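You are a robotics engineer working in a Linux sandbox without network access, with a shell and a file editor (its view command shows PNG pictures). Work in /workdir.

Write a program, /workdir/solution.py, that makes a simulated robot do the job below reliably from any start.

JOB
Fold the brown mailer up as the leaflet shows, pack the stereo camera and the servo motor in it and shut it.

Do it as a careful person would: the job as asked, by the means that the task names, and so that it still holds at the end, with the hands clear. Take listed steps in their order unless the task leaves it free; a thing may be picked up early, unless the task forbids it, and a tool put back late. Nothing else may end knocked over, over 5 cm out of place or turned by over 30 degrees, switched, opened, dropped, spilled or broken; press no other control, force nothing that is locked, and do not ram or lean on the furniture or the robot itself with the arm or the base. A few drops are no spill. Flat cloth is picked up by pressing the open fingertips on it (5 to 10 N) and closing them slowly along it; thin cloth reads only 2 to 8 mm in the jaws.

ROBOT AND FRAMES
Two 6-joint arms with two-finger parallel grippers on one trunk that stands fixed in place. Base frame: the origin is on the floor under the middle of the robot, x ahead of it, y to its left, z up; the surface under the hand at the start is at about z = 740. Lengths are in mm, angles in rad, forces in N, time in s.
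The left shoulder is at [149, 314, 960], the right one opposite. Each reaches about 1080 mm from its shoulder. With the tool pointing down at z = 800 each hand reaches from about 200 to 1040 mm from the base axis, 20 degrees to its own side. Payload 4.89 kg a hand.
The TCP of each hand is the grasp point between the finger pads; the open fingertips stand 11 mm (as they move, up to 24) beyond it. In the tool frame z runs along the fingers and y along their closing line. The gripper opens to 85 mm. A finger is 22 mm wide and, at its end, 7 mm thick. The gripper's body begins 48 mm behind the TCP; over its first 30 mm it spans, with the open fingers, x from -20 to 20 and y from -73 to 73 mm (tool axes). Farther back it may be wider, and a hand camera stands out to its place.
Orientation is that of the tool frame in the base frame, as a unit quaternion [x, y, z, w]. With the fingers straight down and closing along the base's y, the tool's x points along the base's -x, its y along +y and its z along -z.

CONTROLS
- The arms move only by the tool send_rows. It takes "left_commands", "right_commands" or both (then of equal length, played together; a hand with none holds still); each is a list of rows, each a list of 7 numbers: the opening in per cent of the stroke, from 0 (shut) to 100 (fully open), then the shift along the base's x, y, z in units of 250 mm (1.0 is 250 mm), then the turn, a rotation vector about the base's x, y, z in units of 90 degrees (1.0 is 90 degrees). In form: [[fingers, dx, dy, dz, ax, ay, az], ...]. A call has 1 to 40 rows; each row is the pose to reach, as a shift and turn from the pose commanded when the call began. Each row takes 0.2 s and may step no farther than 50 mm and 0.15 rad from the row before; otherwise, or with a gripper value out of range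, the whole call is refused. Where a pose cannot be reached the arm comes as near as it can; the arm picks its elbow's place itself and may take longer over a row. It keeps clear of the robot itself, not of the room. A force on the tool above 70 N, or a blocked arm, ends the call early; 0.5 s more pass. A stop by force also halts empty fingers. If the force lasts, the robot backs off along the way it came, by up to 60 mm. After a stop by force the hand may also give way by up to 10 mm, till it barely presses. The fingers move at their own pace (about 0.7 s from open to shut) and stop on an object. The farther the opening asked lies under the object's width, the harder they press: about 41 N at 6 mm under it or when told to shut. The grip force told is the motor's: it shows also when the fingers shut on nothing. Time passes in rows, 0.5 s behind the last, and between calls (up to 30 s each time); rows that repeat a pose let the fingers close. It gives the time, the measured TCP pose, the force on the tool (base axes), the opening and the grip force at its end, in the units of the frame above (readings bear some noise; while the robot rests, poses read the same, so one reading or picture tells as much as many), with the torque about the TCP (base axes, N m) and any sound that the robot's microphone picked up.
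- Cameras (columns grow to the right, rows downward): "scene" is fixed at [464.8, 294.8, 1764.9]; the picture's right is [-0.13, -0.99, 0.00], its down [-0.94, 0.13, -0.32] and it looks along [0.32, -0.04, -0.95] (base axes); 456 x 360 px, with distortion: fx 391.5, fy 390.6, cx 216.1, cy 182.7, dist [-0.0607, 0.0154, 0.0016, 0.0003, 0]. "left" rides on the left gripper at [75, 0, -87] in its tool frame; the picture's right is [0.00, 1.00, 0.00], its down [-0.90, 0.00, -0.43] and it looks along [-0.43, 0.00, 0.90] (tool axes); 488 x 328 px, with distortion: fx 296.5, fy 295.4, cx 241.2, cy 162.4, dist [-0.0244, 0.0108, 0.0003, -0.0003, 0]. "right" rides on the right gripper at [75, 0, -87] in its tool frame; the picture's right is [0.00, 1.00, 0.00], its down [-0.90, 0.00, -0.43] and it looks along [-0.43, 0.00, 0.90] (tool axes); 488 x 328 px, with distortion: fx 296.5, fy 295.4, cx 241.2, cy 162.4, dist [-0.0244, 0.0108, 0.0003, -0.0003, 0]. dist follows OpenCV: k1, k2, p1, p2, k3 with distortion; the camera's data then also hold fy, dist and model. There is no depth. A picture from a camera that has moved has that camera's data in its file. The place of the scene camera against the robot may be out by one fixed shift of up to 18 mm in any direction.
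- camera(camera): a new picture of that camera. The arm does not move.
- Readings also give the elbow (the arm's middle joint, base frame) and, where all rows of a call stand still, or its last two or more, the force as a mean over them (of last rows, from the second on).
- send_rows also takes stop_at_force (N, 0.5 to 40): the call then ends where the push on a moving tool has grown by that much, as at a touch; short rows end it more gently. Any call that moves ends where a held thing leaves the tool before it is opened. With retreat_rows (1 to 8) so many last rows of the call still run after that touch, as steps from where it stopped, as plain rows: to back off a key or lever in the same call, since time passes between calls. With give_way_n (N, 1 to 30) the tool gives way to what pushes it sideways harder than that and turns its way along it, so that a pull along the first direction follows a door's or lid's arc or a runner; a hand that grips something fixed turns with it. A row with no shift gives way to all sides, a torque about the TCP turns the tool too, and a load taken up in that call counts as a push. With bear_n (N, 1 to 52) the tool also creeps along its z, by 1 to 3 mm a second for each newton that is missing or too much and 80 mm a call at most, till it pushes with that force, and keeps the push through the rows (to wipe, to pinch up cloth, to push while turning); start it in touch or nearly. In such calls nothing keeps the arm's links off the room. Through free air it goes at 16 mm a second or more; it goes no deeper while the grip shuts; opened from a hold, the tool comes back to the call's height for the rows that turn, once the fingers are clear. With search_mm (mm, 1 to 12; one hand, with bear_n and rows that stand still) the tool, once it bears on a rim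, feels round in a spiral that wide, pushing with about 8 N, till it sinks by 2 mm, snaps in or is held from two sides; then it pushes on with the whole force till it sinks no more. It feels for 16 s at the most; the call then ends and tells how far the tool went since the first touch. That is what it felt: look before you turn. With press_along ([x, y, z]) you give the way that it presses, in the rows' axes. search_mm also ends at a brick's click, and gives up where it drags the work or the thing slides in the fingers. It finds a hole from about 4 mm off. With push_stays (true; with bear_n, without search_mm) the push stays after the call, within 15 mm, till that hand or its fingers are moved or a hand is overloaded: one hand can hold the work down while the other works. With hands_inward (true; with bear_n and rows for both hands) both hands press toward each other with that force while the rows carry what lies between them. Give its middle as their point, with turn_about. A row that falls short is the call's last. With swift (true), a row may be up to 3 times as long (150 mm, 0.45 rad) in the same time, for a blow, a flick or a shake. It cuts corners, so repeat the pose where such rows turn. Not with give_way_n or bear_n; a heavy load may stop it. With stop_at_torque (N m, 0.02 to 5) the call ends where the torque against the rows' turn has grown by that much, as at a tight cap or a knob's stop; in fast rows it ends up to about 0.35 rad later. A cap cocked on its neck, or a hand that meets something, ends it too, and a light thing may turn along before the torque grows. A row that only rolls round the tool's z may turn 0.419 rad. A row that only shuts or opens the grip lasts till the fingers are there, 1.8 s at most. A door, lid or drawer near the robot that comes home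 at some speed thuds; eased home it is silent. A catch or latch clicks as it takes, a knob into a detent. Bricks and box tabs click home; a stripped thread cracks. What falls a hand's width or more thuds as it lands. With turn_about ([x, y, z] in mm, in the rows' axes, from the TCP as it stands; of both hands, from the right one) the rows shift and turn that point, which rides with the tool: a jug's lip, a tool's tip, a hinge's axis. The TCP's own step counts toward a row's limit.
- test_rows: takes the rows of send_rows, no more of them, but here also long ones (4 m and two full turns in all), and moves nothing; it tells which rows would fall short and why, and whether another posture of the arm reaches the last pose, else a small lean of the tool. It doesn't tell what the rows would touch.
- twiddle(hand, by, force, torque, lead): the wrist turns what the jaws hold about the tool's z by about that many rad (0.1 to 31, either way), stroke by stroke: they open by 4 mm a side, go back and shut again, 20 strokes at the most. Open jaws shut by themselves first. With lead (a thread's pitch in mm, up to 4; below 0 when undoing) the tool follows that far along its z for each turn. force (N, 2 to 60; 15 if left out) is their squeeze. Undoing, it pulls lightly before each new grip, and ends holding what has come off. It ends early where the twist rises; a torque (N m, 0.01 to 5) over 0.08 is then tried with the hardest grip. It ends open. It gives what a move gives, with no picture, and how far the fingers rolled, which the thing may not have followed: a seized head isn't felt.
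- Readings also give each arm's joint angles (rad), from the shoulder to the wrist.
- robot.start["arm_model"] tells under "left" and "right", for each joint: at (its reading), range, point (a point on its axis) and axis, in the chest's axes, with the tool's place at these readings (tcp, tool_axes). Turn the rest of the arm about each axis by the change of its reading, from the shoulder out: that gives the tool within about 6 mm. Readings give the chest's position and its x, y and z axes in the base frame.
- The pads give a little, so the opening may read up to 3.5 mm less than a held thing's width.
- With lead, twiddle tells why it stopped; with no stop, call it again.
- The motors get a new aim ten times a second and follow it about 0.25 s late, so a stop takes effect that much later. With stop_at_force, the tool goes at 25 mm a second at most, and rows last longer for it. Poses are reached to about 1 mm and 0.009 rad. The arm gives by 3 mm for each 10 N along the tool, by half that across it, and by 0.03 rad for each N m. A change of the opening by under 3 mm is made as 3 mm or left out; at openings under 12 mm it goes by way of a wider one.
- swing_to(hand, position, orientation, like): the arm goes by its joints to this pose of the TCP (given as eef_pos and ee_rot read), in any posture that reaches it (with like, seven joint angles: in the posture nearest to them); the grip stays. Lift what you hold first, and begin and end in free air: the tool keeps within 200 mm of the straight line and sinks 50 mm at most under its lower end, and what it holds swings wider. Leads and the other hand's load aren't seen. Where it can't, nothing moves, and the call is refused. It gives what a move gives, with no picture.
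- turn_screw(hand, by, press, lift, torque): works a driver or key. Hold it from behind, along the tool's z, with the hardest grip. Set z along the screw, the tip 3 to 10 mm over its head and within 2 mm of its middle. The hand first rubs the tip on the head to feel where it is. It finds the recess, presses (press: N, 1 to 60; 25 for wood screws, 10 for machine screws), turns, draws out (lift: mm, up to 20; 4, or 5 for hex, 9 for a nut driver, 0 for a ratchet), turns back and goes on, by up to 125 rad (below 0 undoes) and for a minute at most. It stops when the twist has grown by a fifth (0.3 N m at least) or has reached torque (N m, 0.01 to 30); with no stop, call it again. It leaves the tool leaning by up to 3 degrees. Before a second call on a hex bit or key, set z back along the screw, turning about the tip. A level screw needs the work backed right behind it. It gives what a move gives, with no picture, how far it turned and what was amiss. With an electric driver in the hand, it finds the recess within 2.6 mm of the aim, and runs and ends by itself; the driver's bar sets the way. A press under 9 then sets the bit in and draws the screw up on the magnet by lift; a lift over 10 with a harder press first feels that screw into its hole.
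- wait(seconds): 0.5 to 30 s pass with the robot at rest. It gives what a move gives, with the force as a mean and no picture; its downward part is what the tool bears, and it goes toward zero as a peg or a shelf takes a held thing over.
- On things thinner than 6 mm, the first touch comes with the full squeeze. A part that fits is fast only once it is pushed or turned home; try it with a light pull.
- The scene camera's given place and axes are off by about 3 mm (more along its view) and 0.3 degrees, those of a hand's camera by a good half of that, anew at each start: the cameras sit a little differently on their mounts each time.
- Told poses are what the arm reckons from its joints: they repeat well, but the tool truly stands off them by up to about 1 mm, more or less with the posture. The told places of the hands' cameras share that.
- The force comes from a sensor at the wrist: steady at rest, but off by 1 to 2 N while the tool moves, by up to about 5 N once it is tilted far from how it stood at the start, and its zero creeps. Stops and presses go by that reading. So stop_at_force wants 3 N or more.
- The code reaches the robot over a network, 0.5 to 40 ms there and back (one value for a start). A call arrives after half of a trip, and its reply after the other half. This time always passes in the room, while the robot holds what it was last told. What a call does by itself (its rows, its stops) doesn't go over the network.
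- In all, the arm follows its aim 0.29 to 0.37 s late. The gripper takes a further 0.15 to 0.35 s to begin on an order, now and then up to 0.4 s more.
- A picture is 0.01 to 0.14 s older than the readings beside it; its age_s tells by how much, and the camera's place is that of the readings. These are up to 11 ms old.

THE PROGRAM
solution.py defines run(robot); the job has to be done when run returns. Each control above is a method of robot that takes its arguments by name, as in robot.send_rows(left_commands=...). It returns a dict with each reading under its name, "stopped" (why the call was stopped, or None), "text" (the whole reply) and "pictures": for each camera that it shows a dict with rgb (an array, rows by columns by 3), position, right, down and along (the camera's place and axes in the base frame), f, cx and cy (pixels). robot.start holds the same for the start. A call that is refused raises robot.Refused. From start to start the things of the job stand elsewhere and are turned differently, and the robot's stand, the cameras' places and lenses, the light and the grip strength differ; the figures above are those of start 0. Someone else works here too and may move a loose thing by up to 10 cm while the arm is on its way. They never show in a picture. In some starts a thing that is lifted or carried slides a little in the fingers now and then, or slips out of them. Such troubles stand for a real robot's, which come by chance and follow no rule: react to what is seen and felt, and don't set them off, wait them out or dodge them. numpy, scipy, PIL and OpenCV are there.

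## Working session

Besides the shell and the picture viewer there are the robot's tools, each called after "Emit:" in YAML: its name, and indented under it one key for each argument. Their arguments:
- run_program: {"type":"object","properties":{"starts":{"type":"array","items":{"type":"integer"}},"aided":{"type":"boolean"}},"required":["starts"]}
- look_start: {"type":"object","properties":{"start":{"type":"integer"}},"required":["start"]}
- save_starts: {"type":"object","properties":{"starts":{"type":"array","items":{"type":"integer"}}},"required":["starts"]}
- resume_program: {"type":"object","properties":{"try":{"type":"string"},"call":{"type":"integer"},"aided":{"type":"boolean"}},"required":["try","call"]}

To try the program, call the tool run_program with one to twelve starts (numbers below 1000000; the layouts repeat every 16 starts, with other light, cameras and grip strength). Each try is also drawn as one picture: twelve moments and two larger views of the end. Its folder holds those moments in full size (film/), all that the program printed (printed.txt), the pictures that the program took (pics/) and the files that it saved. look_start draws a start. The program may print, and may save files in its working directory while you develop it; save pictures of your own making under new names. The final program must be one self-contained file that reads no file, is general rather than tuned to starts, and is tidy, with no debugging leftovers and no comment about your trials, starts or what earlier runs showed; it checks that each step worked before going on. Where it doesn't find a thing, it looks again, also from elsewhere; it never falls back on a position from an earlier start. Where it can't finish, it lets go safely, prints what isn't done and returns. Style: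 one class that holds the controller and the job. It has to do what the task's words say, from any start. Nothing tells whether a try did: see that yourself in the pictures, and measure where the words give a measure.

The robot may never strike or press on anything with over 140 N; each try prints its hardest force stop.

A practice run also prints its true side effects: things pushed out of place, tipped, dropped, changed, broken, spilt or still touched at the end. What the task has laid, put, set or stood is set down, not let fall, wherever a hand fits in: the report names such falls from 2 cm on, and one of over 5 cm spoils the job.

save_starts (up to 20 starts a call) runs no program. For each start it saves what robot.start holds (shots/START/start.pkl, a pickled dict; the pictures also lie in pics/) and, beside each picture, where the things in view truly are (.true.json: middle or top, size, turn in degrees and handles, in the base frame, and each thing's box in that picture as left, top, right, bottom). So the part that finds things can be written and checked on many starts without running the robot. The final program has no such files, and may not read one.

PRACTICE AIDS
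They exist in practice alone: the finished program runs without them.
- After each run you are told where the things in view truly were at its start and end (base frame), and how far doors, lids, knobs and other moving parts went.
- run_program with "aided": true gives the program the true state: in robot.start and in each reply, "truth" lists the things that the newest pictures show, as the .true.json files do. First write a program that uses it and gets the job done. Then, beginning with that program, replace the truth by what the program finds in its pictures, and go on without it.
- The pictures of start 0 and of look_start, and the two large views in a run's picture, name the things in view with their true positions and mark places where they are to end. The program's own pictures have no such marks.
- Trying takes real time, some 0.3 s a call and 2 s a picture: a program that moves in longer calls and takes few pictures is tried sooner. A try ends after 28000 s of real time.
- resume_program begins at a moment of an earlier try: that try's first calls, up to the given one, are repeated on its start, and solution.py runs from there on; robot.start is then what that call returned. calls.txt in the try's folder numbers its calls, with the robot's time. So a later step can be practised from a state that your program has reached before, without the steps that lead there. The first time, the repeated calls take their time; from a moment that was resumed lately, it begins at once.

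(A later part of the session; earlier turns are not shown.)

View /workdir/pics/all_scene.png

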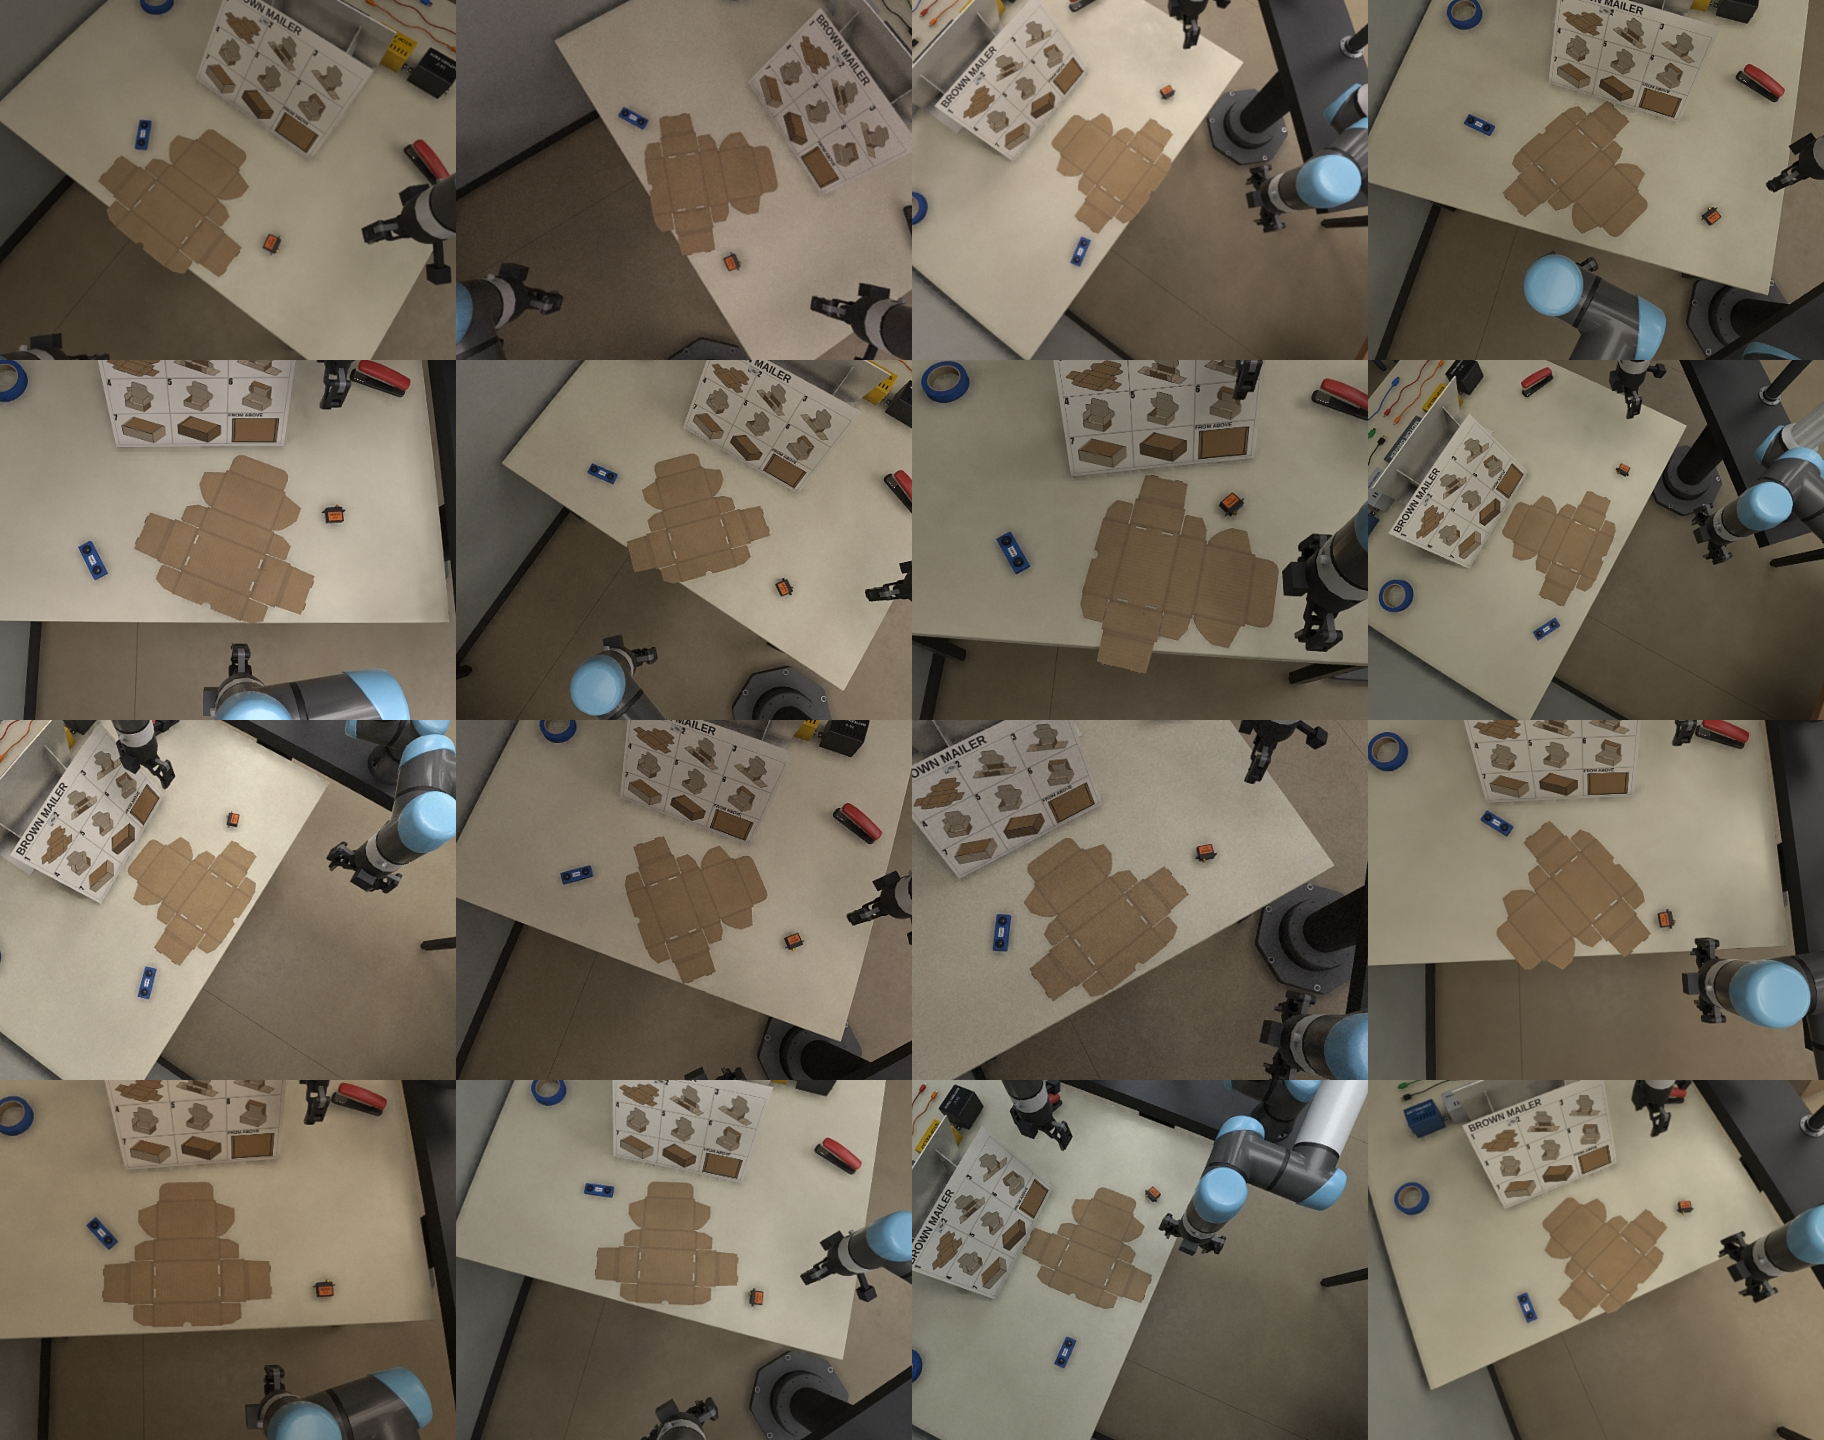

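View /workdir/pics/s0.png

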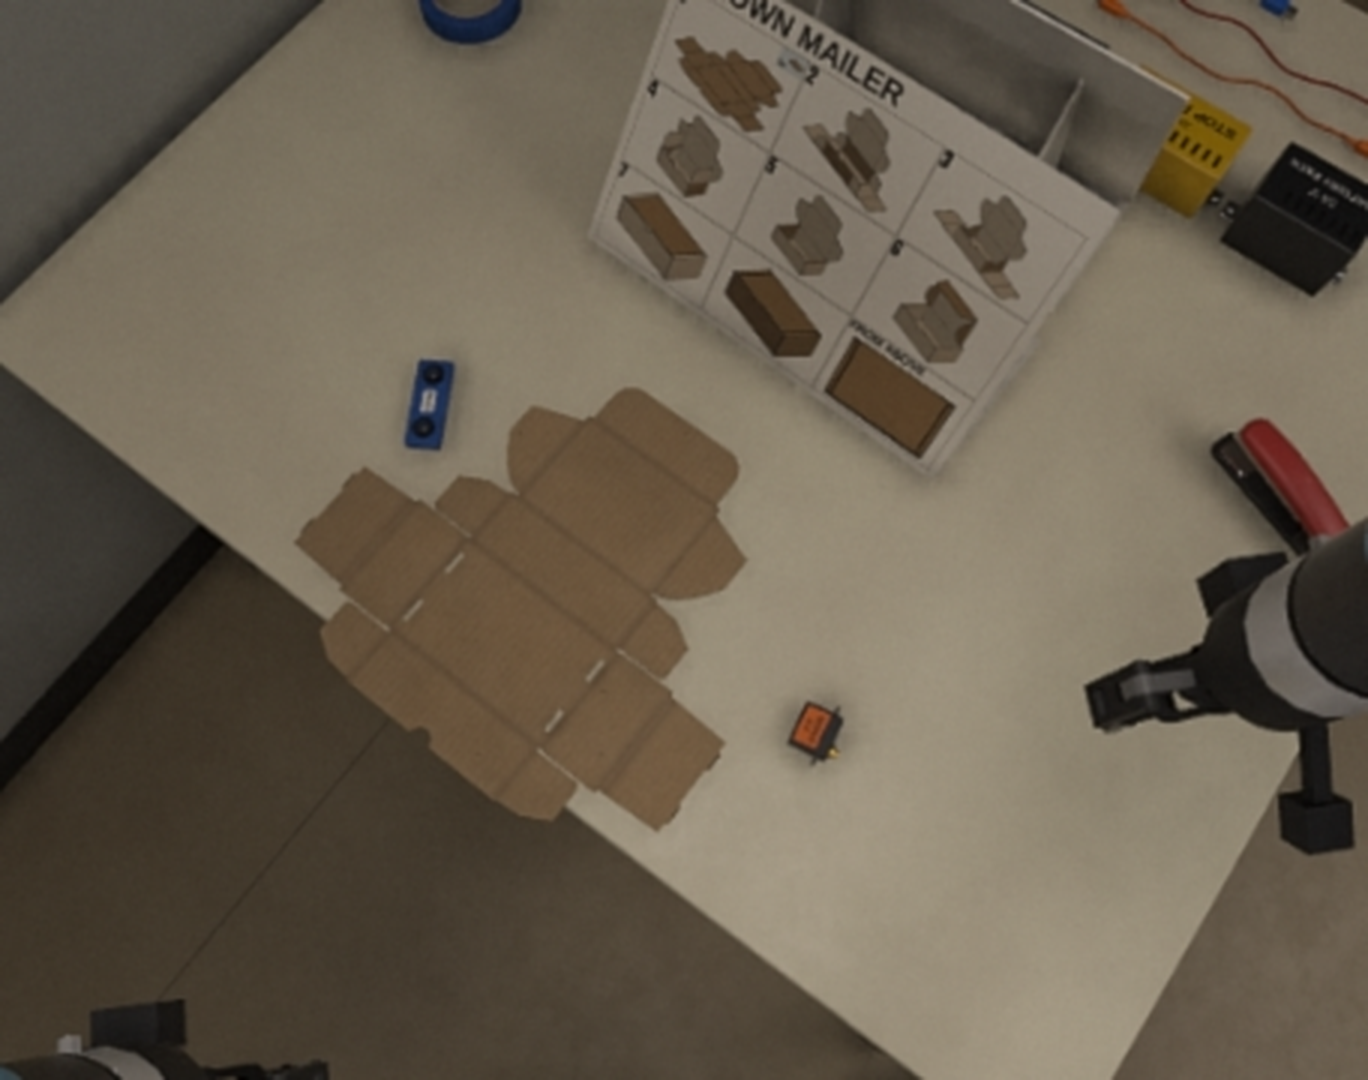

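```bash
cd /workdir; python3 -c "
import json,pickle
for i in range(16):
    seen={}
    for c in ['scene','left','right']:
        for t in json.load(open(f'shots/{i}/pics/000_{c}.true.json'))['things']: seen.setdefault(t['name'],t)
    d=pickle.load(open(f'shots/{i}/start.pkl','rb'))
    print(i,d['left_eef_pos'],d['right_eef_pos'],d['chest position'],d['pictures']['scene']['position'])
    for n,t in seen.items():
        print('   ',n,{k:v for k,v in t.items() if k in('centre','top','size','yaw','pivot','handles')})
"; python3 -c "
import importlib
for m in ['mujoco','scipy','cv2','matplotlib','skimage','numba','torch','sklearn']:
    try: print(m, importlib.import_module(m).__version__)
    except Exception as e: print(m,'no')
"; which gcc g++ cc
```

```text
0 [422.1, 547.9, 1050.8] [559.1, -36.3, 1075.0] [0.1, 0.0, 960.0] [ 464.8  294.8 1764.9]
    brown mailer {'centre': [744.0, 389.0, 741.0], 'size': [176.0, 108.0, 3.0], 'yaw': -136.0}
    stereo camera {'centre': [983.0, 435.0, 750.0], 'size': [90.0, 34.0, 20.0], 'yaw': 166.0}
    brown mailer inside {'top': [747.0, 386.0, 743.0], 'size': [132.0, 81.0], 'yaw': -136.0}
    servo motor {'centre': [622.0, 127.0, 749.0], 'size': [54.0, 43.0, 18.0], 'yaw': 145.0}
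    brown mailer right front ear {'centre': [609.0, 373.0, 741.0], 'handles': [[599.0, 357.0, 741.0]], 'pivot': [625.0, 391.0, 741.0]}
    brown mailer front wall {'centre': [687.0, 449.0, 741.0], 'pivot': [707.0, 428.0, 741.0]}
1 [459.4, 566.0, 1079.6] [559.9, -14.7, 1074.4] [-0.0, 0.0, 960.0] [ 592.9  319.1 1764.7]
    brown mailer {'centre': [800.0, 327.0, 741.0], 'size': [176.0, 108.0, 3.0], 'yaw': -157.0}
    stereo camera {'centre': [956.0, 529.0, 750.0], 'size': [90.0, 34.0, 20.0], 'yaw': -107.0}
    brown mailer inside {'top': [801.0, 323.0, 743.0], 'size': [132.0, 81.0], 'yaw': -157.0}
    servo motor {'centre': [601.0, 146.0, 749.0], 'size': [54.0, 43.0, 18.0], 'yaw': -146.0}
    brown mailer right lid wing {'centre': [772.0, 136.0, 741.0], 'handles': [[758.0, 118.0, 741.0]], 'pivot': [791.0, 146.0, 741.0]}
    brown mailer right inner wall {'centre': [631.0, 256.0, 741.0], 'handles': [[611.0, 248.0, 741.0]], 'pivot': [657.0, 268.0, 741.0]}
    brown mailer right back ear {'centre': [731.0, 209.0, 741.0], 'handles': [[713.0, 206.0, 741.0]], 'pivot': [754.0, 216.0, 741.0]}
    brown mailer right front ear {'centre': [668.0, 361.0, 741.0], 'handles': [[653.0, 350.0, 741.0]], 'pivot': [689.0, 372.0, 741.0]}
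    brown mailer right wall top {'centre': [660.0, 269.0, 741.0], 'pivot': [664.0, 270.0, 741.0]}
2 [486.7, 487.9, 1025.1] [560.5, -1.6, 1004.5] [-0.0, -0.1, 960.0] [ 791.2  515.3 1751.6]
    brown mailer {'centre': [777.0, 317.0, 741.0], 'size': [176.0, 108.0, 3.0], 'yaw': -136.0}
    stereo camera {'centre': [956.0, 545.0, 750.0], 'size': [90.0, 34.0, 20.0], 'yaw': 59.0}
    brown mailer inside {'top': [779.0, 314.0, 743.0], 'size': [132.0, 81.0], 'yaw': -136.0}
    servo motor {'centre': [584.0, 56.0, 749.0], 'size': [54.0, 43.0, 18.0], 'yaw': 21.0}
    brown mailer right inner wall {'centre': [645.0, 190.0, 741.0], 'handles': [[630.0, 175.0, 741.0]], 'pivot': [666.0, 210.0, 741.0]}
    brown mailer right wall top {'centre': [668.0, 212.0, 741.0], 'pivot': [671.0, 215.0, 741.0]}
    brown mailer right front ear {'centre': [641.0, 301.0, 741.0], 'handles': [[631.0, 285.0, 741.0]], 'pivot': [657.0, 319.0, 741.0]}
    brown mailer right back ear {'centre': [756.0, 183.0, 741.0], 'handles': [[740.0, 173.0, 741.0]], 'pivot': [774.0, 198.0, 741.0]}
    brown mailer right outer wall {'centre': [692.0, 235.0, 741.0], 'pivot': [713.0, 256.0, 741.0]}
    brown mailer front wall {'centre': [719.0, 377.0, 741.0], 'pivot': [739.0, 356.0, 741.0]}
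    brown mailer right lid wing {'centre': [821.0, 130.0, 741.0], 'handles': [[814.0, 107.0, 741.0]], 'pivot': [835.0, 146.0, 741.0]}
    brown mailer left front ear {'centre': [797.0, 452.0, 741.0], 'handles': [[813.0, 462.0, 741.0]], 'pivot': [779.0, 437.0, 741.0]}
3 [519.6, 565.1, 1000.0] [473.3, 31.5, 1004.6] [-0.1, -0.1, 960.1] [ 516.1  526.1 1776.3]
    brown mailer {'centre': [830.0, 400.0, 741.0], 'size': [176.0, 108.0, 3.0], 'yaw': 104.0}
    stereo camera {'centre': [1046.0, 585.0, 750.0], 'size': [90.0, 34.0, 20.0], 'yaw': -145.0}
    brown mailer inside {'top': [826.0, 399.0, 743.0], 'size': [132.0, 81.0], 'yaw': 104.0}
    servo motor {'centre': [476.0, 133.0, 749.0], 'size': [54.0, 43.0, 18.0], 'yaw': -83.0}
    brown mailer right lid wing {'centre': [644.0, 455.0, 741.0], 'handles': [[629.0, 472.0, 741.0]], 'pivot': [652.0, 434.0, 741.0]}
    brown mailer right back ear {'centre': [723.0, 485.0, 741.0], 'handles': [[722.0, 504.0, 741.0]], 'pivot': [727.0, 462.0, 741.0]}
    brown mailer tuck flap {'centre': [594.0, 340.0, 741.0], 'handles': [[576.0, 335.0, 741.0]], 'pivot': [619.0, 346.0, 741.0]}
    brown mailer lid {'centre': [669.0, 359.0, 741.0], 'pivot': [720.0, 372.0, 741.0]}
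    brown mailer right inner wall {'centre': [784.0, 578.0, 741.0], 'handles': [[779.0, 598.0, 741.0]], 'pivot': [791.0, 550.0, 741.0]}
    brown mailer right wall top {'centre': [792.0, 547.0, 741.0], 'pivot': [793.0, 543.0, 741.0]}
    brown mailer right outer wall {'centre': [800.0, 515.0, 741.0], 'pivot': [808.0, 486.0, 741.0]}
    brown mailer back wall {'centre': [749.0, 380.0, 741.0], 'pivot': [777.0, 387.0, 741.0]}
    brown mailer left lid wing {'centre': [693.0, 264.0, 741.0], 'handles': [[688.0, 241.0, 741.0]], 'pivot': [690.0, 285.0, 741.0]}
    stapler arm {'centre': [741.0, -234.0, 781.0], 'handles': [[779.0, -216.0, 796.0]], 'pivot': [689.0, -258.0, 764.0]}
    brown mailer right front ear {'centre': [882.0, 526.0, 741.0], 'handles': [[874.0, 543.0, 741.0]], 'pivot': [890.0, 504.0, 741.0]}
4 [696.4, 385.2, 1020.5] [542.5, -137.5, 1066.7] [-0.0, 0.2, 960.0] [ 739.6  286.1 1729.9]
    brown mailer {'centre': [715.0, 139.0, 741.0], 'size': [176.0, 108.0, 3.0], 'yaw': 159.0}
    stereo camera {'centre': [1025.0, 136.0, 750.0], 'size': [90.0, 34.0, 20.0], 'yaw': 119.0}
    brown mailer inside {'top': [713.0, 135.0, 743.0], 'size': [132.0, 81.0], 'yaw': 159.0}
    servo motor {'centre': [448.0, 20.0, 749.0], 'size': [54.0, 43.0, 18.0], 'yaw': -177.0}
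    brown mailer right front ear {'centre': [643.0, 255.0, 741.0], 'handles': [[625.0, 258.0, 741.0]], 'pivot': [666.0, 248.0, 741.0]}
    brown mailer front wall {'centre': [745.0, 216.0, 741.0], 'pivot': [734.0, 189.0, 741.0]}
    brown mailer tuck flap {'centre': [626.0, -88.0, 741.0], 'handles': [[619.0, -105.0, 741.0]], 'pivot': [635.0, -64.0, 741.0]}
    mailer leaflet {'centre': [775.0, -251.0, 873.0], 'size': [420.0, 193.0, 265.0], 'yaw': -179.0}
    brown mailer right outer wall {'centre': [605.0, 182.0, 741.0], 'pivot': [632.0, 171.0, 741.0]}
    brown mailer right wall top {'centre': [574.0, 194.0, 741.0], 'pivot': [577.0, 193.0, 741.0]}
    brown mailer right lid wing {'centre': [562.0, 20.0, 741.0], 'handles': [[539.0, 18.0, 741.0]], 'pivot': [583.0, 15.0, 741.0]}
    brown mailer lid {'centre': [654.0, -15.0, 741.0], 'pivot': [673.0, 34.0, 741.0]}
    brown mailer right inner wall {'centre': [544.0, 206.0, 741.0], 'handles': [[524.0, 213.0, 741.0]], 'pivot': [571.0, 195.0, 741.0]}
    brown mailer left front ear {'centre': [846.0, 176.0, 741.0], 'handles': [[861.0, 166.0, 741.0]], 'pivot': [824.0, 187.0, 741.0]}
    brown mailer left lid wing {'centre': [746.0, -51.0, 741.0], 'handles': [[761.0, -69.0, 741.0]], 'pivot': [727.0, -42.0, 741.0]}
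    brown mailer right back ear {'centre': [584.0, 102.0, 741.0], 'handles': [[568.0, 112.0, 741.0]], 'pivot': [605.0, 91.0, 741.0]}
5 [527.3, 526.2, 980.9] [555.0, -78.8, 1006.1] [0.0, 0.2, 960.1] [ 620.5  398.2 1785.9]
    brown mailer {'centre': [798.0, 286.0, 741.0], 'size': [176.0, 108.0, 3.0], 'yaw': -86.0}
    stereo camera {'centre': [1058.0, 537.0, 750.0], 'size': [90.0, 34.0, 20.0], 'yaw': -126.0}
    brown mailer inside {'top': [802.0, 286.0, 743.0], 'size': [132.0, 81.0], 'yaw': -86.0}
    servo motor {'centre': [604.0, 68.0, 749.0], 'size': [54.0, 43.0, 18.0], 'yaw': -168.0}
    brown mailer left front ear {'centre': [708.0, 388.0, 741.0], 'handles': [[711.0, 407.0, 741.0]], 'pivot': [708.0, 365.0, 741.0]}
    brown mailer left inner wall {'centre': [785.0, 469.0, 741.0], 'handles': [[783.0, 490.0, 741.0]], 'pivot': [787.0, 440.0, 741.0]}
    brown mailer left wall top {'centre': [787.0, 436.0, 741.0], 'pivot': [788.0, 433.0, 741.0]}
    brown mailer left outer wall {'centre': [790.0, 404.0, 741.0], 'pivot': [792.0, 374.0, 741.0]}
    brown mailer front wall {'centre': [715.0, 280.0, 741.0], 'pivot': [744.0, 282.0, 741.0]}
    brown mailer right front ear {'centre': [724.0, 172.0, 741.0], 'handles': [[729.0, 154.0, 741.0]], 'pivot': [720.0, 195.0, 741.0]}
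    brown mailer right inner wall {'centre': [811.0, 103.0, 741.0], 'handles': [[813.0, 82.0, 741.0]], 'pivot': [809.0, 132.0, 741.0]}
    brown mailer right wall top {'centre': [809.0, 135.0, 741.0], 'pivot': [809.0, 139.0, 741.0]}
    brown mailer left back ear {'centre': [872.0, 400.0, 741.0], 'handles': [[867.0, 418.0, 741.0]], 'pivot': [876.0, 377.0, 741.0]}
    brown mailer right outer wall {'centre': [807.0, 168.0, 741.0], 'pivot': [804.0, 198.0, 741.0]}
6 [548.3, 242.0, 1011.3] [633.5, -142.7, 1041.4] [0.1, -0.1, 959.9] [ 774.9  416.6 1650.8]
    brown mailer {'centre': [767.0, 108.0, 741.0], 'size': [176.0, 108.0, 3.0], 'yaw': 80.0}
    stereo camera {'centre': [1045.0, 99.0, 750.0], 'size': [90.0, 34.0, 20.0], 'yaw': 126.0}
    brown mailer inside {'top': [763.0, 109.0, 743.0], 'size': [132.0, 81.0], 'yaw': 80.0}
    servo motor {'centre': [586.0, -41.0, 749.0], 'size': [54.0, 43.0, 18.0], 'yaw': 45.0}
    mailer leaflet {'centre': [757.0, -225.0, 873.0], 'size': [420.0, 193.0, 265.0], 'yaw': -169.0}
    brown mailer right lid wing {'centre': [620.0, 233.0, 741.0], 'handles': [[613.0, 255.0, 741.0]], 'pivot': [619.0, 211.0, 741.0]}
    brown mailer tuck flap {'centre': [527.0, 149.0, 741.0], 'handles': [[509.0, 152.0, 741.0]], 'pivot': [553.0, 144.0, 741.0]}
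    brown mailer lid {'centre': [604.0, 136.0, 741.0], 'pivot': [656.0, 127.0, 741.0]}
    brown mailer right back ear {'centre': [705.0, 229.0, 741.0], 'handles': [[712.0, 246.0, 741.0]], 'pivot': [699.0, 206.0, 741.0]}
    brown mailer left inner wall {'centre': [737.0, -73.0, 741.0], 'handles': [[733.0, -94.0, 741.0]], 'pivot': [741.0, -44.0, 741.0]}
    brown mailer back wall {'centre': [685.0, 122.0, 741.0], 'pivot': [714.0, 117.0, 741.0]}
    brown mailer left wall top {'centre': [742.0, -41.0, 741.0], 'pivot': [743.0, -37.0, 741.0]}
    brown mailer left back ear {'centre': [668.0, 15.0, 741.0], 'handles': [[669.0, -4.0, 741.0]], 'pivot': [670.0, 38.0, 741.0]}
    brown mailer left lid wing {'centre': [587.0, 39.0, 741.0], 'handles': [[573.0, 20.0, 741.0]], 'pivot': [593.0, 60.0, 741.0]}
    brown mailer left outer wall {'centre': [748.0, -8.0, 741.0], 'pivot': [753.0, 21.0, 741.0]}
    brown mailer right outer wall {'centre': [787.0, 224.0, 741.0], 'pivot': [782.0, 195.0, 741.0]}
7 [492.9, 484.5, 1024.5] [559.4, 33.2, 1020.9] [-0.0, -0.2, 960.0] [ 840.8  547.9 1769.9]
    brown mailer {'centre': [811.0, 359.0, 741.0], 'size': [176.0, 108.0, 3.0], 'yaw': -130.0}
    stereo camera {'centre': [986.0, 608.0, 750.0], 'size': [90.0, 34.0, 20.0], 'yaw': 17.0}
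    brown mailer inside {'top': [814.0, 357.0, 743.0], 'size': [132.0, 81.0], 'yaw': -130.0}
    servo motor {'centre': [560.0, 129.0, 749.0], 'size': [54.0, 43.0, 18.0], 'yaw': -46.0}
    brown mailer right inner wall {'centre': [693.0, 219.0, 741.0], 'handles': [[680.0, 203.0, 741.0]], 'pivot': [712.0, 241.0, 741.0]}
    brown mailer right front ear {'centre': [678.0, 329.0, 741.0], 'handles': [[670.0, 312.0, 741.0]], 'pivot': [692.0, 348.0, 741.0]}
    brown mailer right wall top {'centre': [714.0, 244.0, 741.0], 'pivot': [717.0, 246.0, 741.0]}
    brown mailer front wall {'centre': [747.0, 413.0, 741.0], 'pivot': [770.0, 394.0, 741.0]}
    brown mailer right outer wall {'centre': [735.0, 269.0, 741.0], 'pivot': [754.0, 291.0, 741.0]}
    brown mailer right back ear {'centre': [804.0, 223.0, 741.0], 'handles': [[790.0, 212.0, 741.0]], 'pivot': [821.0, 240.0, 741.0]}
    brown mailer left front ear {'centre': [818.0, 495.0, 741.0], 'handles': [[833.0, 507.0, 741.0]], 'pivot': [801.0, 478.0, 741.0]}
    brown mailer right lid wing {'centre': [875.0, 177.0, 741.0], 'handles': [[870.0, 154.0, 741.0]], 'pivot': [887.0, 195.0, 741.0]}
8 [585.8, 434.7, 1021.8] [607.8, -109.6, 1001.4] [0.0, 0.0, 960.0] [ 915.2  292.3 1707.4]
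    brown mailer {'centre': [763.0, 148.0, 741.0], 'size': [176.0, 108.0, 3.0], 'yaw': 178.0}
    stereo camera {'centre': [1068.0, 134.0, 750.0], 'size': [90.0, 34.0, 20.0], 'yaw': 20.0}
    brown mailer inside {'top': [763.0, 144.0, 743.0], 'size': [132.0, 81.0], 'yaw': 178.0}
    servo motor {'centre': [489.0, 71.0, 749.0], 'size': [54.0, 43.0, 18.0], 'yaw': -160.0}
    mailer leaflet {'centre': [751.0, -245.0, 873.0], 'size': [420.0, 193.0, 265.0], 'yaw': -174.0}
    brown mailer right lid wing {'centre': [658.0, -14.0, 741.0], 'handles': [[637.0, -24.0, 741.0]], 'pivot': [679.0, -13.0, 741.0]}
    brown mailer tuck flap {'centre': [753.0, -95.0, 741.0], 'handles': [[753.0, -114.0, 741.0]], 'pivot': [754.0, -69.0, 741.0]}
    brown mailer lid {'centre': [756.0, -17.0, 741.0], 'pivot': [758.0, 35.0, 741.0]}
    brown mailer right back ear {'centre': [651.0, 70.0, 741.0], 'handles': [[633.0, 75.0, 741.0]], 'pivot': [675.0, 67.0, 741.0]}
    brown mailer back wall {'centre': [760.0, 64.0, 741.0], 'pivot': [761.0, 94.0, 741.0]}
    brown mailer right front ear {'centre': [658.0, 234.0, 741.0], 'handles': [[639.0, 231.0, 741.0]], 'pivot': [681.0, 236.0, 741.0]}
    brown mailer left lid wing {'centre': [855.0, -22.0, 741.0], 'handles': [[875.0, -33.0, 741.0]], 'pivot': [833.0, -19.0, 741.0]}
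    brown mailer right wall top {'centre': [612.0, 154.0, 741.0], 'pivot': [616.0, 154.0, 741.0]}
    brown mailer right outer wall {'centre': [645.0, 153.0, 741.0], 'pivot': [675.0, 151.0, 741.0]}
    brown mailer right inner wall {'centre': [580.0, 155.0, 741.0], 'handles': [[559.0, 156.0, 741.0]], 'pivot': [609.0, 154.0, 741.0]}
    brown mailer front wall {'centre': [766.0, 231.0, 741.0], 'pivot': [765.0, 202.0, 741.0]}
9 [410.9, 450.8, 1065.1] [559.2, -34.6, 990.1] [0.1, 0.0, 959.8] [ 622.7  418.1 1758.6]
    brown mailer {'centre': [781.0, 338.0, 741.0], 'size': [176.0, 108.0, 3.0], 'yaw': 175.0}
    stereo camera {'centre': [985.0, 553.0, 750.0], 'size': [90.0, 34.0, 20.0], 'yaw': -99.0}
    brown mailer inside {'top': [780.0, 334.0, 743.0], 'size': [132.0, 81.0], 'yaw': 175.0}
    servo motor {'centre': [546.0, 72.0, 749.0], 'size': [54.0, 43.0, 18.0], 'yaw': 86.0}
    brown mailer tuck flap {'centre': [761.0, 95.0, 741.0], 'handles': [[760.0, 77.0, 741.0]], 'pivot': [763.0, 121.0, 741.0]}
    brown mailer right lid wing {'centre': [669.0, 181.0, 741.0], 'handles': [[648.0, 171.0, 741.0]], 'pivot': [691.0, 181.0, 741.0]}
    stapler arm {'centre': [777.0, -269.0, 781.0], 'handles': [[814.0, -252.0, 796.0]], 'pivot': [724.0, -294.0, 764.0]}
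    brown mailer lid {'centre': [767.0, 173.0, 741.0], 'pivot': [772.0, 225.0, 741.0]}
    brown mailer right inner wall {'centre': [598.0, 353.0, 741.0], 'handles': [[577.0, 354.0, 741.0]], 'pivot': [627.0, 350.0, 741.0]}
    stapler {'centre': [778.0, -269.0, 756.0], 'size': [150.0, 38.0, 32.0], 'yaw': -155.0}
    brown mailer right wall top {'centre': [630.0, 350.0, 741.0], 'pivot': [634.0, 350.0, 741.0]}
    brown mailer right back ear {'centre': [666.0, 265.0, 741.0], 'handles': [[648.0, 270.0, 741.0]], 'pivot': [689.0, 261.0, 741.0]}
    brown mailer right front ear {'centre': [679.0, 429.0, 741.0], 'handles': [[661.0, 426.0, 741.0]], 'pivot': [703.0, 429.0, 741.0]}
    brown mailer right outer wall {'centre': [663.0, 348.0, 741.0], 'pivot': [693.0, 345.0, 741.0]}
    brown mailer back wall {'centre': [774.0, 255.0, 741.0], 'pivot': [776.0, 284.0, 741.0]}
    brown mailer left lid wing {'centre': [866.0, 165.0, 741.0], 'handles': [[885.0, 152.0, 741.0]], 'pivot': [844.0, 169.0, 741.0]}
10 [423.2, 485.3, 1048.9] [560.0, -21.1, 1039.5] [-0.1, 0.0, 960.1] [ 677.3  510.9 1765.7]
    brown mailer {'centre': [761.0, 337.0, 741.0], 'size': [176.0, 108.0, 3.0], 'yaw': -125.0}
    stereo camera {'centre': [1016.0, 416.0, 750.0], 'size': [90.0, 34.0, 20.0], 'yaw': 104.0}
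    brown mailer inside {'top': [764.0, 335.0, 743.0], 'size': [132.0, 81.0], 'yaw': -125.0}
    servo motor {'centre': [583.0, 77.0, 749.0], 'size': [54.0, 43.0, 18.0], 'yaw': 27.0}
    brown mailer right inner wall {'centre': [655.0, 188.0, 741.0], 'handles': [[642.0, 171.0, 741.0]], 'pivot': [672.0, 212.0, 741.0]}
    brown mailer right wall top {'centre': [673.0, 214.0, 741.0], 'pivot': [675.0, 217.0, 741.0]}
    brown mailer right front ear {'centre': [631.0, 296.0, 741.0], 'handles': [[623.0, 279.0, 741.0]], 'pivot': [643.0, 317.0, 741.0]}
    brown mailer right outer wall {'centre': [692.0, 241.0, 741.0], 'pivot': [710.0, 265.0, 741.0]}
    brown mailer front wall {'centre': [693.0, 385.0, 741.0], 'pivot': [717.0, 368.0, 741.0]}
    brown mailer right back ear {'centre': [765.0, 201.0, 741.0], 'handles': [[751.0, 188.0, 741.0]], 'pivot': [780.0, 219.0, 741.0]}
    brown mailer right lid wing {'centre': [839.0, 161.0, 741.0], 'handles': [[836.0, 138.0, 741.0]], 'pivot': [850.0, 180.0, 741.0]}
11 [523.8, 326.6, 1029.7] [518.8, -211.9, 1017.1] [0.1, 0.1, 959.9] [ 741.9  264.  1749.4]
    brown mailer {'centre': [726.0, 93.0, 741.0], 'size': [176.0, 108.0, 3.0], 'yaw': -52.0}
    stereo camera {'centre': [968.0, -101.0, 750.0], 'size': [90.0, 34.0, 20.0], 'yaw': -35.0}
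    brown mailer inside {'top': [730.0, 95.0, 743.0], 'size': [132.0, 81.0], 'yaw': -52.0}
    servo motor {'centre': [513.0, 191.0, 749.0], 'size': [54.0, 43.0, 18.0], 'yaw': 97.0}
    brown mailer left inner wall {'centre': [613.0, 236.0, 741.0], 'handles': [[599.0, 253.0, 741.0]], 'pivot': [631.0, 213.0, 741.0]}
    brown mailer left wall top {'centre': [633.0, 211.0, 741.0], 'pivot': [635.0, 208.0, 741.0]}
    mailer leaflet {'centre': [787.0, -260.0, 873.0], 'size': [420.0, 193.0, 265.0], 'yaw': 180.0}
    stapler arm {'centre': [309.0, -340.0, 781.0], 'handles': [[348.0, -354.0, 796.0]], 'pivot': [255.0, -320.0, 764.0]}
    brown mailer left outer wall {'centre': [653.0, 185.0, 741.0], 'pivot': [672.0, 162.0, 741.0]}
    brown mailer left front ear {'centre': [595.0, 127.0, 741.0], 'handles': [[586.0, 143.0, 741.0]], 'pivot': [608.0, 107.0, 741.0]}
    brown mailer left back ear {'centre': [723.0, 229.0, 741.0], 'handles': [[709.0, 241.0, 741.0]], 'pivot': [740.0, 211.0, 741.0]}
    stapler {'centre': [310.0, -340.0, 756.0], 'size': [150.0, 38.0, 32.0], 'yaw': 160.0}
    brown mailer right front ear {'centre': [730.0, -44.0, 741.0], 'handles': [[744.0, -56.0, 741.0]], 'pivot': [713.0, -26.0, 741.0]}
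    brown mailer left lid wing {'centre': [795.0, 273.0, 741.0], 'handles': [[791.0, 296.0, 741.0]], 'pivot': [807.0, 255.0, 741.0]}
    brown mailer front wall {'centre': [661.0, 41.0, 741.0], 'pivot': [684.0, 59.0, 741.0]}
    wiring chart {'centre': [790.0, -466.0, 880.0], 'size': [420.0, 165.0, 279.0], 'yaw': 0.0}
12 [646.6, 433.1, 994.3] [541.7, -143.9, 1057.4] [0.0, 0.0, 960.0] [ 745.2  321.6 1762.9]
    brown mailer {'centre': [808.0, 154.0, 741.0], 'size': [176.0, 108.0, 3.0], 'yaw': 179.0}
    stereo camera {'centre': [1025.0, 19.0, 750.0], 'size': [90.0, 34.0, 20.0], 'yaw': -49.0}
    brown mailer inside {'top': [808.0, 150.0, 743.0], 'size': [132.0, 81.0], 'yaw': 179.0}
    servo motor {'centre': [463.0, 187.0, 749.0], 'size': [54.0, 43.0, 18.0], 'yaw': -179.0}
    brown mailer right front ear {'centre': [701.0, 238.0, 741.0], 'handles': [[683.0, 235.0, 741.0]], 'pivot': [725.0, 240.0, 741.0]}
    mailer leaflet {'centre': [760.0, -263.0, 873.0], 'size': [420.0, 193.0, 265.0], 'yaw': -178.0}
    brown mailer front wall {'centre': [810.0, 237.0, 741.0], 'pivot': [809.0, 208.0, 741.0]}
    brown mailer right wall top {'centre': [657.0, 157.0, 741.0], 'pivot': [661.0, 157.0, 741.0]}
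    brown mailer right inner wall {'centre': [625.0, 158.0, 741.0], 'handles': [[604.0, 158.0, 741.0]], 'pivot': [654.0, 157.0, 741.0]}
    brown mailer right outer wall {'centre': [690.0, 156.0, 741.0], 'pivot': [720.0, 156.0, 741.0]}
    brown mailer right lid wing {'centre': [706.0, -10.0, 741.0], 'handles': [[686.0, -20.0, 741.0]], 'pivot': [728.0, -8.0, 741.0]}
    stapler arm {'centre': [309.0, -340.0, 781.0], 'handles': [[348.0, -354.0, 796.0]], 'pivot': [255.0, -320.0, 764.0]}
    brown mailer tuck flap {'centre': [803.0, -89.0, 741.0], 'handles': [[803.0, -108.0, 741.0]], 'pivot': [804.0, -63.0, 741.0]}
    brown mailer right back ear {'centre': [698.0, 74.0, 741.0], 'handles': [[680.0, 78.0, 741.0]], 'pivot': [722.0, 72.0, 741.0]}
    brown mailer left front ear {'centre': [918.0, 234.0, 741.0], 'handles': [[936.0, 230.0, 741.0]], 'pivot': [895.0, 237.0, 741.0]}
    brown mailer lid {'centre': [805.0, -11.0, 741.0], 'pivot': [806.0, 41.0, 741.0]}
13 [459.8, 430.0, 1058.5] [560.2, -14.4, 986.6] [0.2, 0.0, 959.8] [ 622.4  358.7 1762.4]
    brown mailer {'centre': [780.0, 277.0, 741.0], 'size': [176.0, 108.0, 3.0], 'yaw': -123.0}
    stereo camera {'centre': [1096.0, 340.0, 750.0], 'size': [90.0, 34.0, 20.0], 'yaw': 52.0}
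    brown mailer inside {'top': [784.0, 275.0, 743.0], 'size': [132.0, 81.0], 'yaw': -123.0}
    servo motor {'centre': [568.0, 99.0, 749.0], 'size': [54.0, 43.0, 18.0], 'yaw': -38.0}
    brown mailer right inner wall {'centre': [681.0, 123.0, 741.0], 'handles': [[670.0, 105.0, 741.0]], 'pivot': [697.0, 147.0, 741.0]}
    brown mailer right wall top {'centre': [699.0, 150.0, 741.0], 'pivot': [701.0, 153.0, 741.0]}
    brown mailer right outer wall {'centre': [717.0, 178.0, 741.0], 'pivot': [733.0, 203.0, 741.0]}
    brown mailer right front ear {'centre': [653.0, 230.0, 741.0], 'handles': [[646.0, 212.0, 741.0]], 'pivot': [664.0, 251.0, 741.0]}
    brown mailer right back ear {'centre': [791.0, 141.0, 741.0], 'handles': [[778.0, 128.0, 741.0]], 'pivot': [805.0, 160.0, 741.0]}
    brown mailer right lid wing {'centre': [867.0, 104.0, 741.0], 'handles': [[865.0, 81.0, 741.0]], 'pivot': [876.0, 124.0, 741.0]}
    brown mailer front wall {'centre': [710.0, 322.0, 741.0], 'pivot': [735.0, 306.0, 741.0]}
    brown mailer left front ear {'centre': [770.0, 413.0, 741.0], 'handles': [[783.0, 426.0, 741.0]], 'pivot': [755.0, 394.0, 741.0]}
14 [648.3, 294.3, 1014.6] [544.5, -131.8, 1029.6] [0.1, -0.0, 960.0] [ 895.5  241.2 1752. ]
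    brown mailer {'centre': [763.0, 44.0, 741.0], 'size': [176.0, 108.0, 3.0], 'yaw': 92.0}
    stereo camera {'centre': [1039.0, 103.0, 750.0], 'size': [90.0, 34.0, 20.0], 'yaw': 1.0}
    brown mailer inside {'top': [759.0, 44.0, 743.0], 'size': [132.0, 81.0], 'yaw': 92.0}
    servo motor {'centre': [456.0, 145.0, 749.0], 'size': [54.0, 43.0, 18.0], 'yaw': -113.0}
    brown mailer left lid wing {'centre': [600.0, -59.0, 741.0], 'handles': [[589.0, -80.0, 741.0]], 'pivot': [601.0, -37.0, 741.0]}
    brown mailer right inner wall {'centre': [758.0, 227.0, 741.0], 'handles': [[758.0, 248.0, 741.0]], 'pivot': [759.0, 198.0, 741.0]}
    brown mailer right back ear {'centre': [678.0, 150.0, 741.0], 'handles': [[681.0, 169.0, 741.0]], 'pivot': [677.0, 127.0, 741.0]}
    brown mailer right wall top {'centre': [759.0, 195.0, 741.0], 'pivot': [759.0, 191.0, 741.0]}
    brown mailer right lid wing {'centre': [594.0, 138.0, 741.0], 'handles': [[583.0, 158.0, 741.0]], 'pivot': [597.0, 117.0, 741.0]}
    brown mailer right outer wall {'centre': [760.0, 162.0, 741.0], 'pivot': [761.0, 132.0, 741.0]}
    brown mailer left back ear {'centre': [684.0, -67.0, 741.0], 'handles': [[688.0, -85.0, 741.0]], 'pivot': [681.0, -43.0, 741.0]}
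    brown mailer tuck flap {'centre': [519.0, 38.0, 741.0], 'handles': [[501.0, 37.0, 741.0]], 'pivot': [545.0, 38.0, 741.0]}
    mailer leaflet {'centre': [775.0, -271.0, 873.0], 'size': [420.0, 193.0, 265.0], 'yaw': -180.0}
    brown mailer lid {'centre': [598.0, 40.0, 741.0], 'pivot': [650.0, 41.0, 741.0]}
    brown mailer back wall {'centre': [679.0, 42.0, 741.0], 'pivot': [709.0, 43.0, 741.0]}
    brown mailer right front ear {'centre': [842.0, 155.0, 741.0], 'handles': [[838.0, 173.0, 741.0]], 'pivot': [845.0, 131.0, 741.0]}
15 [574.7, 333.2, 1052.6] [545.5, -129.9, 1000.2] [0.0, 0.0, 960.0] [ 926.6  314.1 1746.7]
    brown mailer {'centre': [753.0, 150.0, 741.0], 'size': [176.0, 108.0, 3.0], 'yaw': -158.0}
    stereo camera {'centre': [1064.0, 169.0, 750.0], 'size': [90.0, 34.0, 20.0], 'yaw': 90.0}
    brown mailer inside {'top': [755.0, 146.0, 743.0], 'size': [132.0, 81.0], 'yaw': -158.0}
    servo motor {'centre': [456.0, 78.0, 749.0], 'size': [54.0, 43.0, 18.0], 'yaw': -19.0}
    brown mailer right lid wing {'centre': [725.0, -41.0, 741.0], 'handles': [[710.0, -59.0, 741.0]], 'pivot': [744.0, -31.0, 741.0]}
    brown mailer right back ear {'centre': [684.0, 32.0, 741.0], 'handles': [[665.0, 29.0, 741.0]], 'pivot': [706.0, 40.0, 741.0]}
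    brown mailer right inner wall {'centre': [584.0, 80.0, 741.0], 'handles': [[564.0, 72.0, 741.0]], 'pivot': [610.0, 91.0, 741.0]}
    mailer leaflet {'centre': [800.0, -266.0, 873.0], 'size': [420.0, 193.0, 265.0], 'yaw': 180.0}
    brown mailer right wall top {'centre': [613.0, 92.0, 741.0], 'pivot': [617.0, 94.0, 741.0]}
    brown mailer right front ear {'centre': [621.0, 184.0, 741.0], 'handles': [[606.0, 174.0, 741.0]], 'pivot': [642.0, 195.0, 741.0]}
    brown mailer front wall {'centre': [721.0, 227.0, 741.0], 'pivot': [732.0, 200.0, 741.0]}
    brown mailer right outer wall {'centre': [644.0, 105.0, 741.0], 'pivot': [671.0, 116.0, 741.0]}
    stapler arm {'centre': [309.0, -340.0, 781.0], 'handles': [[348.0, -354.0, 796.0]], 'pivot': [255.0, -320.0, 764.0]}
    brown mailer lid {'centre': [816.0, -3.0, 741.0], 'pivot': [796.0, 45.0, 741.0]}
    brown mailer tuck flap {'centre': [846.0, -76.0, 741.0], 'handles': [[852.0, -92.0, 741.0]], 'pivot': [836.0, -52.0, 741.0]}
    brown mailer left front ear {'centre': [822.0, 267.0, 741.0], 'handles': [[841.0, 270.0, 741.0]], 'pivot': [800.0, 260.0, 741.0]}
mujoco 3.10.0
scipy 1.16.1
cv2 4.12.0
matplotlib no
skimage no
numba no
torch no
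sklearn nowhich: no gcc in (/usr/local/sbin:/usr/local/bin:/usr/sbin:/usr/bin:/sbin:/bin)
which: no g++ in (/usr/local/sbin:/usr/local/bin:/usr/sbin:/usr/bin:/sbin:/bin)
which: no cc in (/usr/local/sbin:/usr/local/bin:/usr/sbin:/usr/bin:/sbin:/bin)
```

```bash
mkdir -p /workdir/dev; cd /workdir; cat > dev/geom.py <<'EOF'
import json,glob,numpy as np,collections
acc=collections.defaultdict(list)
for i in range(16):
    seen={}
    for c in ['scene','left','right']:
        for t in json.load(open(f'/workdir/shots/{i}/pics/000_{c}.true.json'))['things']: seen.setdefault(t['name'],t)
    m=seen['brown mailer']; a=np.radians(m['yaw']); R=np.array([[np.cos(a),-np.sin(a)],[np.sin(a),np.cos(a)]]); c=np.array(m['centre'][:2])
    for n,t in seen.items():
        if n.startswith('brown mailer ') and 'pivot' in t:
            f=lambda p:R.T@(np.array(p[:2])-c)
            acc[n[13:]].append(np.r_[f(t['pivot']),f(t['centre']),f(t['handles'][0]) if 'handles' in t else [0,0],R.T@np.array(t['axis'][:2]),t['shut_open']])
np.set_printoptions(precision=1,suppress=True,linewidth=200)
for n,v in sorted(acc.items()): print(n,len(v),np.mean(v,0))
EOF
python3 dev/geom.py
cat > dev/lib0.py <<'EOF'
import numpy as np, time, json
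from scipy.spatial.transform import Rotation as Rot
from PIL import Image
np.set_printoptions(precision=1,suppress=True,linewidth=200)
def unit(v):
    v=np.array(v,float); return v/np.linalg.norm(v)
def frame(z,y):
    z=unit(z); y=np.array(y,float); y=unit(y-z*(y@z)); return np.column_stack([np.cross(y,z),y,z])
class Bot:
    def __init__(s,robot):
        s.r=robot; s.last=robot.start; s.cmd={}; s.grip={}; s.truth={}
        for h in('left','right'):
            s.sync(h); s.grip[h]=min(85.,s.last[h+'_finger_gap'])
        s.note(robot.start)
    def note(s,rep):
        s.last=rep
        t=rep.get('truth')
        if t:
            if isinstance(t,dict): t=t.get('things',t)
            for x in t: s.truth[x['name']]=x
    def pose(s,h):
        return np.array(s.last[h+'_eef_pos'],float),Rot.from_quat(s.last[h+'_ee_rot']).as_matrix()
    def sync(s,h): s.cmd[h]=s.pose(h)
    def F(s,h): return np.array(s.last[h+'_force'])
    def dense(s,h,way,step,turn):
        p,R=s.cmd[h]; g=s.grip[h]; out=[]
        for w in way:
            q=p if w[0] is None else np.array(w[0],float); S=R if w[1] is None else w[1]
            if len(w)>2 and w[2] is not None: g=w[2]
            rv=Rot.from_matrix(S@R.T).as_rotvec()
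            n=max(1,int(np.ceil(np.linalg.norm(q-p)/step-1e-6)),int(np.ceil(np.linalg.norm(rv)/turn-1e-6)))
            for k in range(1,n+1): out.append((p+(q-p)*k/n,Rot.from_rotvec(rv*k/n).as_matrix()@R,g))
            p,R=q,S
        return out
    def go(s,left=None,right=None,step=40,turn=0.13,**kw):
        seq={h:s.dense(h,w,step,turn) for h,w in(('left',left),('right',right)) if w}
        n=max(len(v) for v in seq.values())
        for v in seq.values(): v+= [v[-1]]*(n-len(v))
        for i in range(0,n,40):
            args={}
            for h,v in seq.items():
                p0,R0=s.cmd[h]
                args[h+'_commands']=[[float(np.clip(g/0.85,0,100))]+list(map(float,(p-p0)/250))+list(map(float,Rot.from_matrix(R@R0.T).as_rotvec()/(np.pi/2))) for p,R,g in v[i:i+40]]
            rep=s.r.send_rows(**args,**kw); s.note(rep)
            for h,v in seq.items():
                p,R,g=v[i:i+40][-1]; s.cmd[h]=(p,R); s.grip[h]=g
            if rep['stopped'] or 'bear_n' in kw or 'give_way_n' in kw:
                for h in seq: s.sync(h)
            if rep['stopped']:
                print('STOP',rep['stopped']); return rep
        return rep
    def cam(s,c):
        rep=s.r.camera(camera=c); s.note(rep)
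        return rep['pictures'][c] if 'pictures' in rep else rep[c]
    def swing(s,h,p,R,like=None):
        kw={} if like is None else {'like':list(map(float,like))}
        rep=s.r.swing_to(hand=h,position=list(map(float,p)),orientation=list(map(float,Rot.from_matrix(R).as_quat())),**kw)
        s.note(rep); s.sync(h); return rep
    def view(s,h,eye,at,down):
        al=unit(np.array(at,float)-eye); dn=np.array(down,float); dn=unit(dn-al*(dn@al)); rt=np.cross(dn,al)
        C=np.column_stack([rt,dn,al]); T=np.column_stack([[0,1,0],[-.903,0,-.43],[-.43,0,.903]])
        R=Rot.from_matrix(C@T.T).as_matrix()
        return np.array(eye,float)-R@[75,0,-87],R
EOF
cat > dev/e1.py <<'EOF'
def run(robot):
    b=Bot(robot)
    print(list(robot.start.keys()), type(robot.start.get('truth')))
    t=time.time()
    p,R=b.view('left',[775,30,1090],[775,-251,873],[0,-.3,1])
    print(p,R)
    rep=b.go(left=[(p,R,85)])
    print(rep['text']); print(list(rep.keys()), list(rep.get('pictures',{}).keys()))
    b.cam('left')
    for x,z,y in[(860,915,-285),(690,915,-285),(690,820,-215),(860,820,-215)]:
        at=np.array([x,y,z]); p,R=b.view('left',at+unit([0,.8,.6])*200,at,[0,-.3,1])
        b.go(left=[(p,R,85)]); b.cam('left')
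    print(b.last['text'])
    c=np.array([715,139,742.]); a=np.radians(159); X=np.array([np.cos(a),np.sin(a),0]); Y=np.array([-np.sin(a),np.cos(a),0]); Z=np.array([0,0,1.])
    for u,v,h in[(0,70,450),(120,0,200),(-120,0,200),(0,190,220),(0,-60,180)]:
        at=c+u*X+v*Y; p,R=b.view('left',at+Z*h-Y*h*.1,at+Y*h*.1,Y)
        b.go(left=[(p,R,85)]); b.cam('left')
    print(b.last['text'],time.time()-t)
EOF
cat dev/lib0.py dev/e1.py > solution.py
```

```text
back wall 5 [ 0.2 54.1  0.1 83.6  0.   0.   1.   0.  90.   0. ]
front wall 11 [  0.1 -53.9   0.  -83.2   0.    0.   -1.   -0.   90.    0. ]
left back ear 4 [ -84.9   84.  -108.6   81.8 -126.9   78.1   -0.     1.    90.     0. ]
left front ear 8 [ -84.7  -84.4 -108.3  -82.3 -126.6  -78.5   -0.     1.    90.     0. ]
left inner wall 3 [-153.9   -0.7 -183.1   -1.  -204.6   -1.3   -0.     1.    90.     0. ]
left lid wing 7 [ -76.8  163.9  -98.5  165.8 -119.1  176.8   -0.     1.    90.     0. ]
left outer wall 3 [ -88.    -0.4 -117.7   -0.7    0.     0.    -0.     1.    90.     0. ]
left wall top 3 [-147.    -0.7 -150.6   -0.8    0.     0.    -0.     1.    90.     0. ]
lid 8 [  0.1 113.1   0.2 165.4   0.    0.    1.    0.   90.    0. ]
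right back ear 13 [ 85.1  84.  108.7  82.2 126.9  78.3   0.   -1.   90.    0. ]
right front ear 15 [ 85.  -84.2 108.8 -82.1 127.  -78.2   0.   -1.   90.    0. ]
right inner wall 13 [154.3  -0.  183.2  -0.1 204.3  -0.    0.   -1.   90.    0. ]
right lid wing 13 [ 77.2 163.6  98.8 165.9 119.2 176.8   0.   -1.   90.    0. ]
right outer wall 13 [ 88.3   0.  118.1   0.    0.    0.    0.   -1.   90.    0. ]
right wall top 13 [147.3  -0.  151.2  -0.1   0.    0.    0.   -1.   90.    0. ]
tuck flap 8 [ -0.  217.7   0.2 243.7  -0.1 262.    1.    0.   90.    0. ]
```

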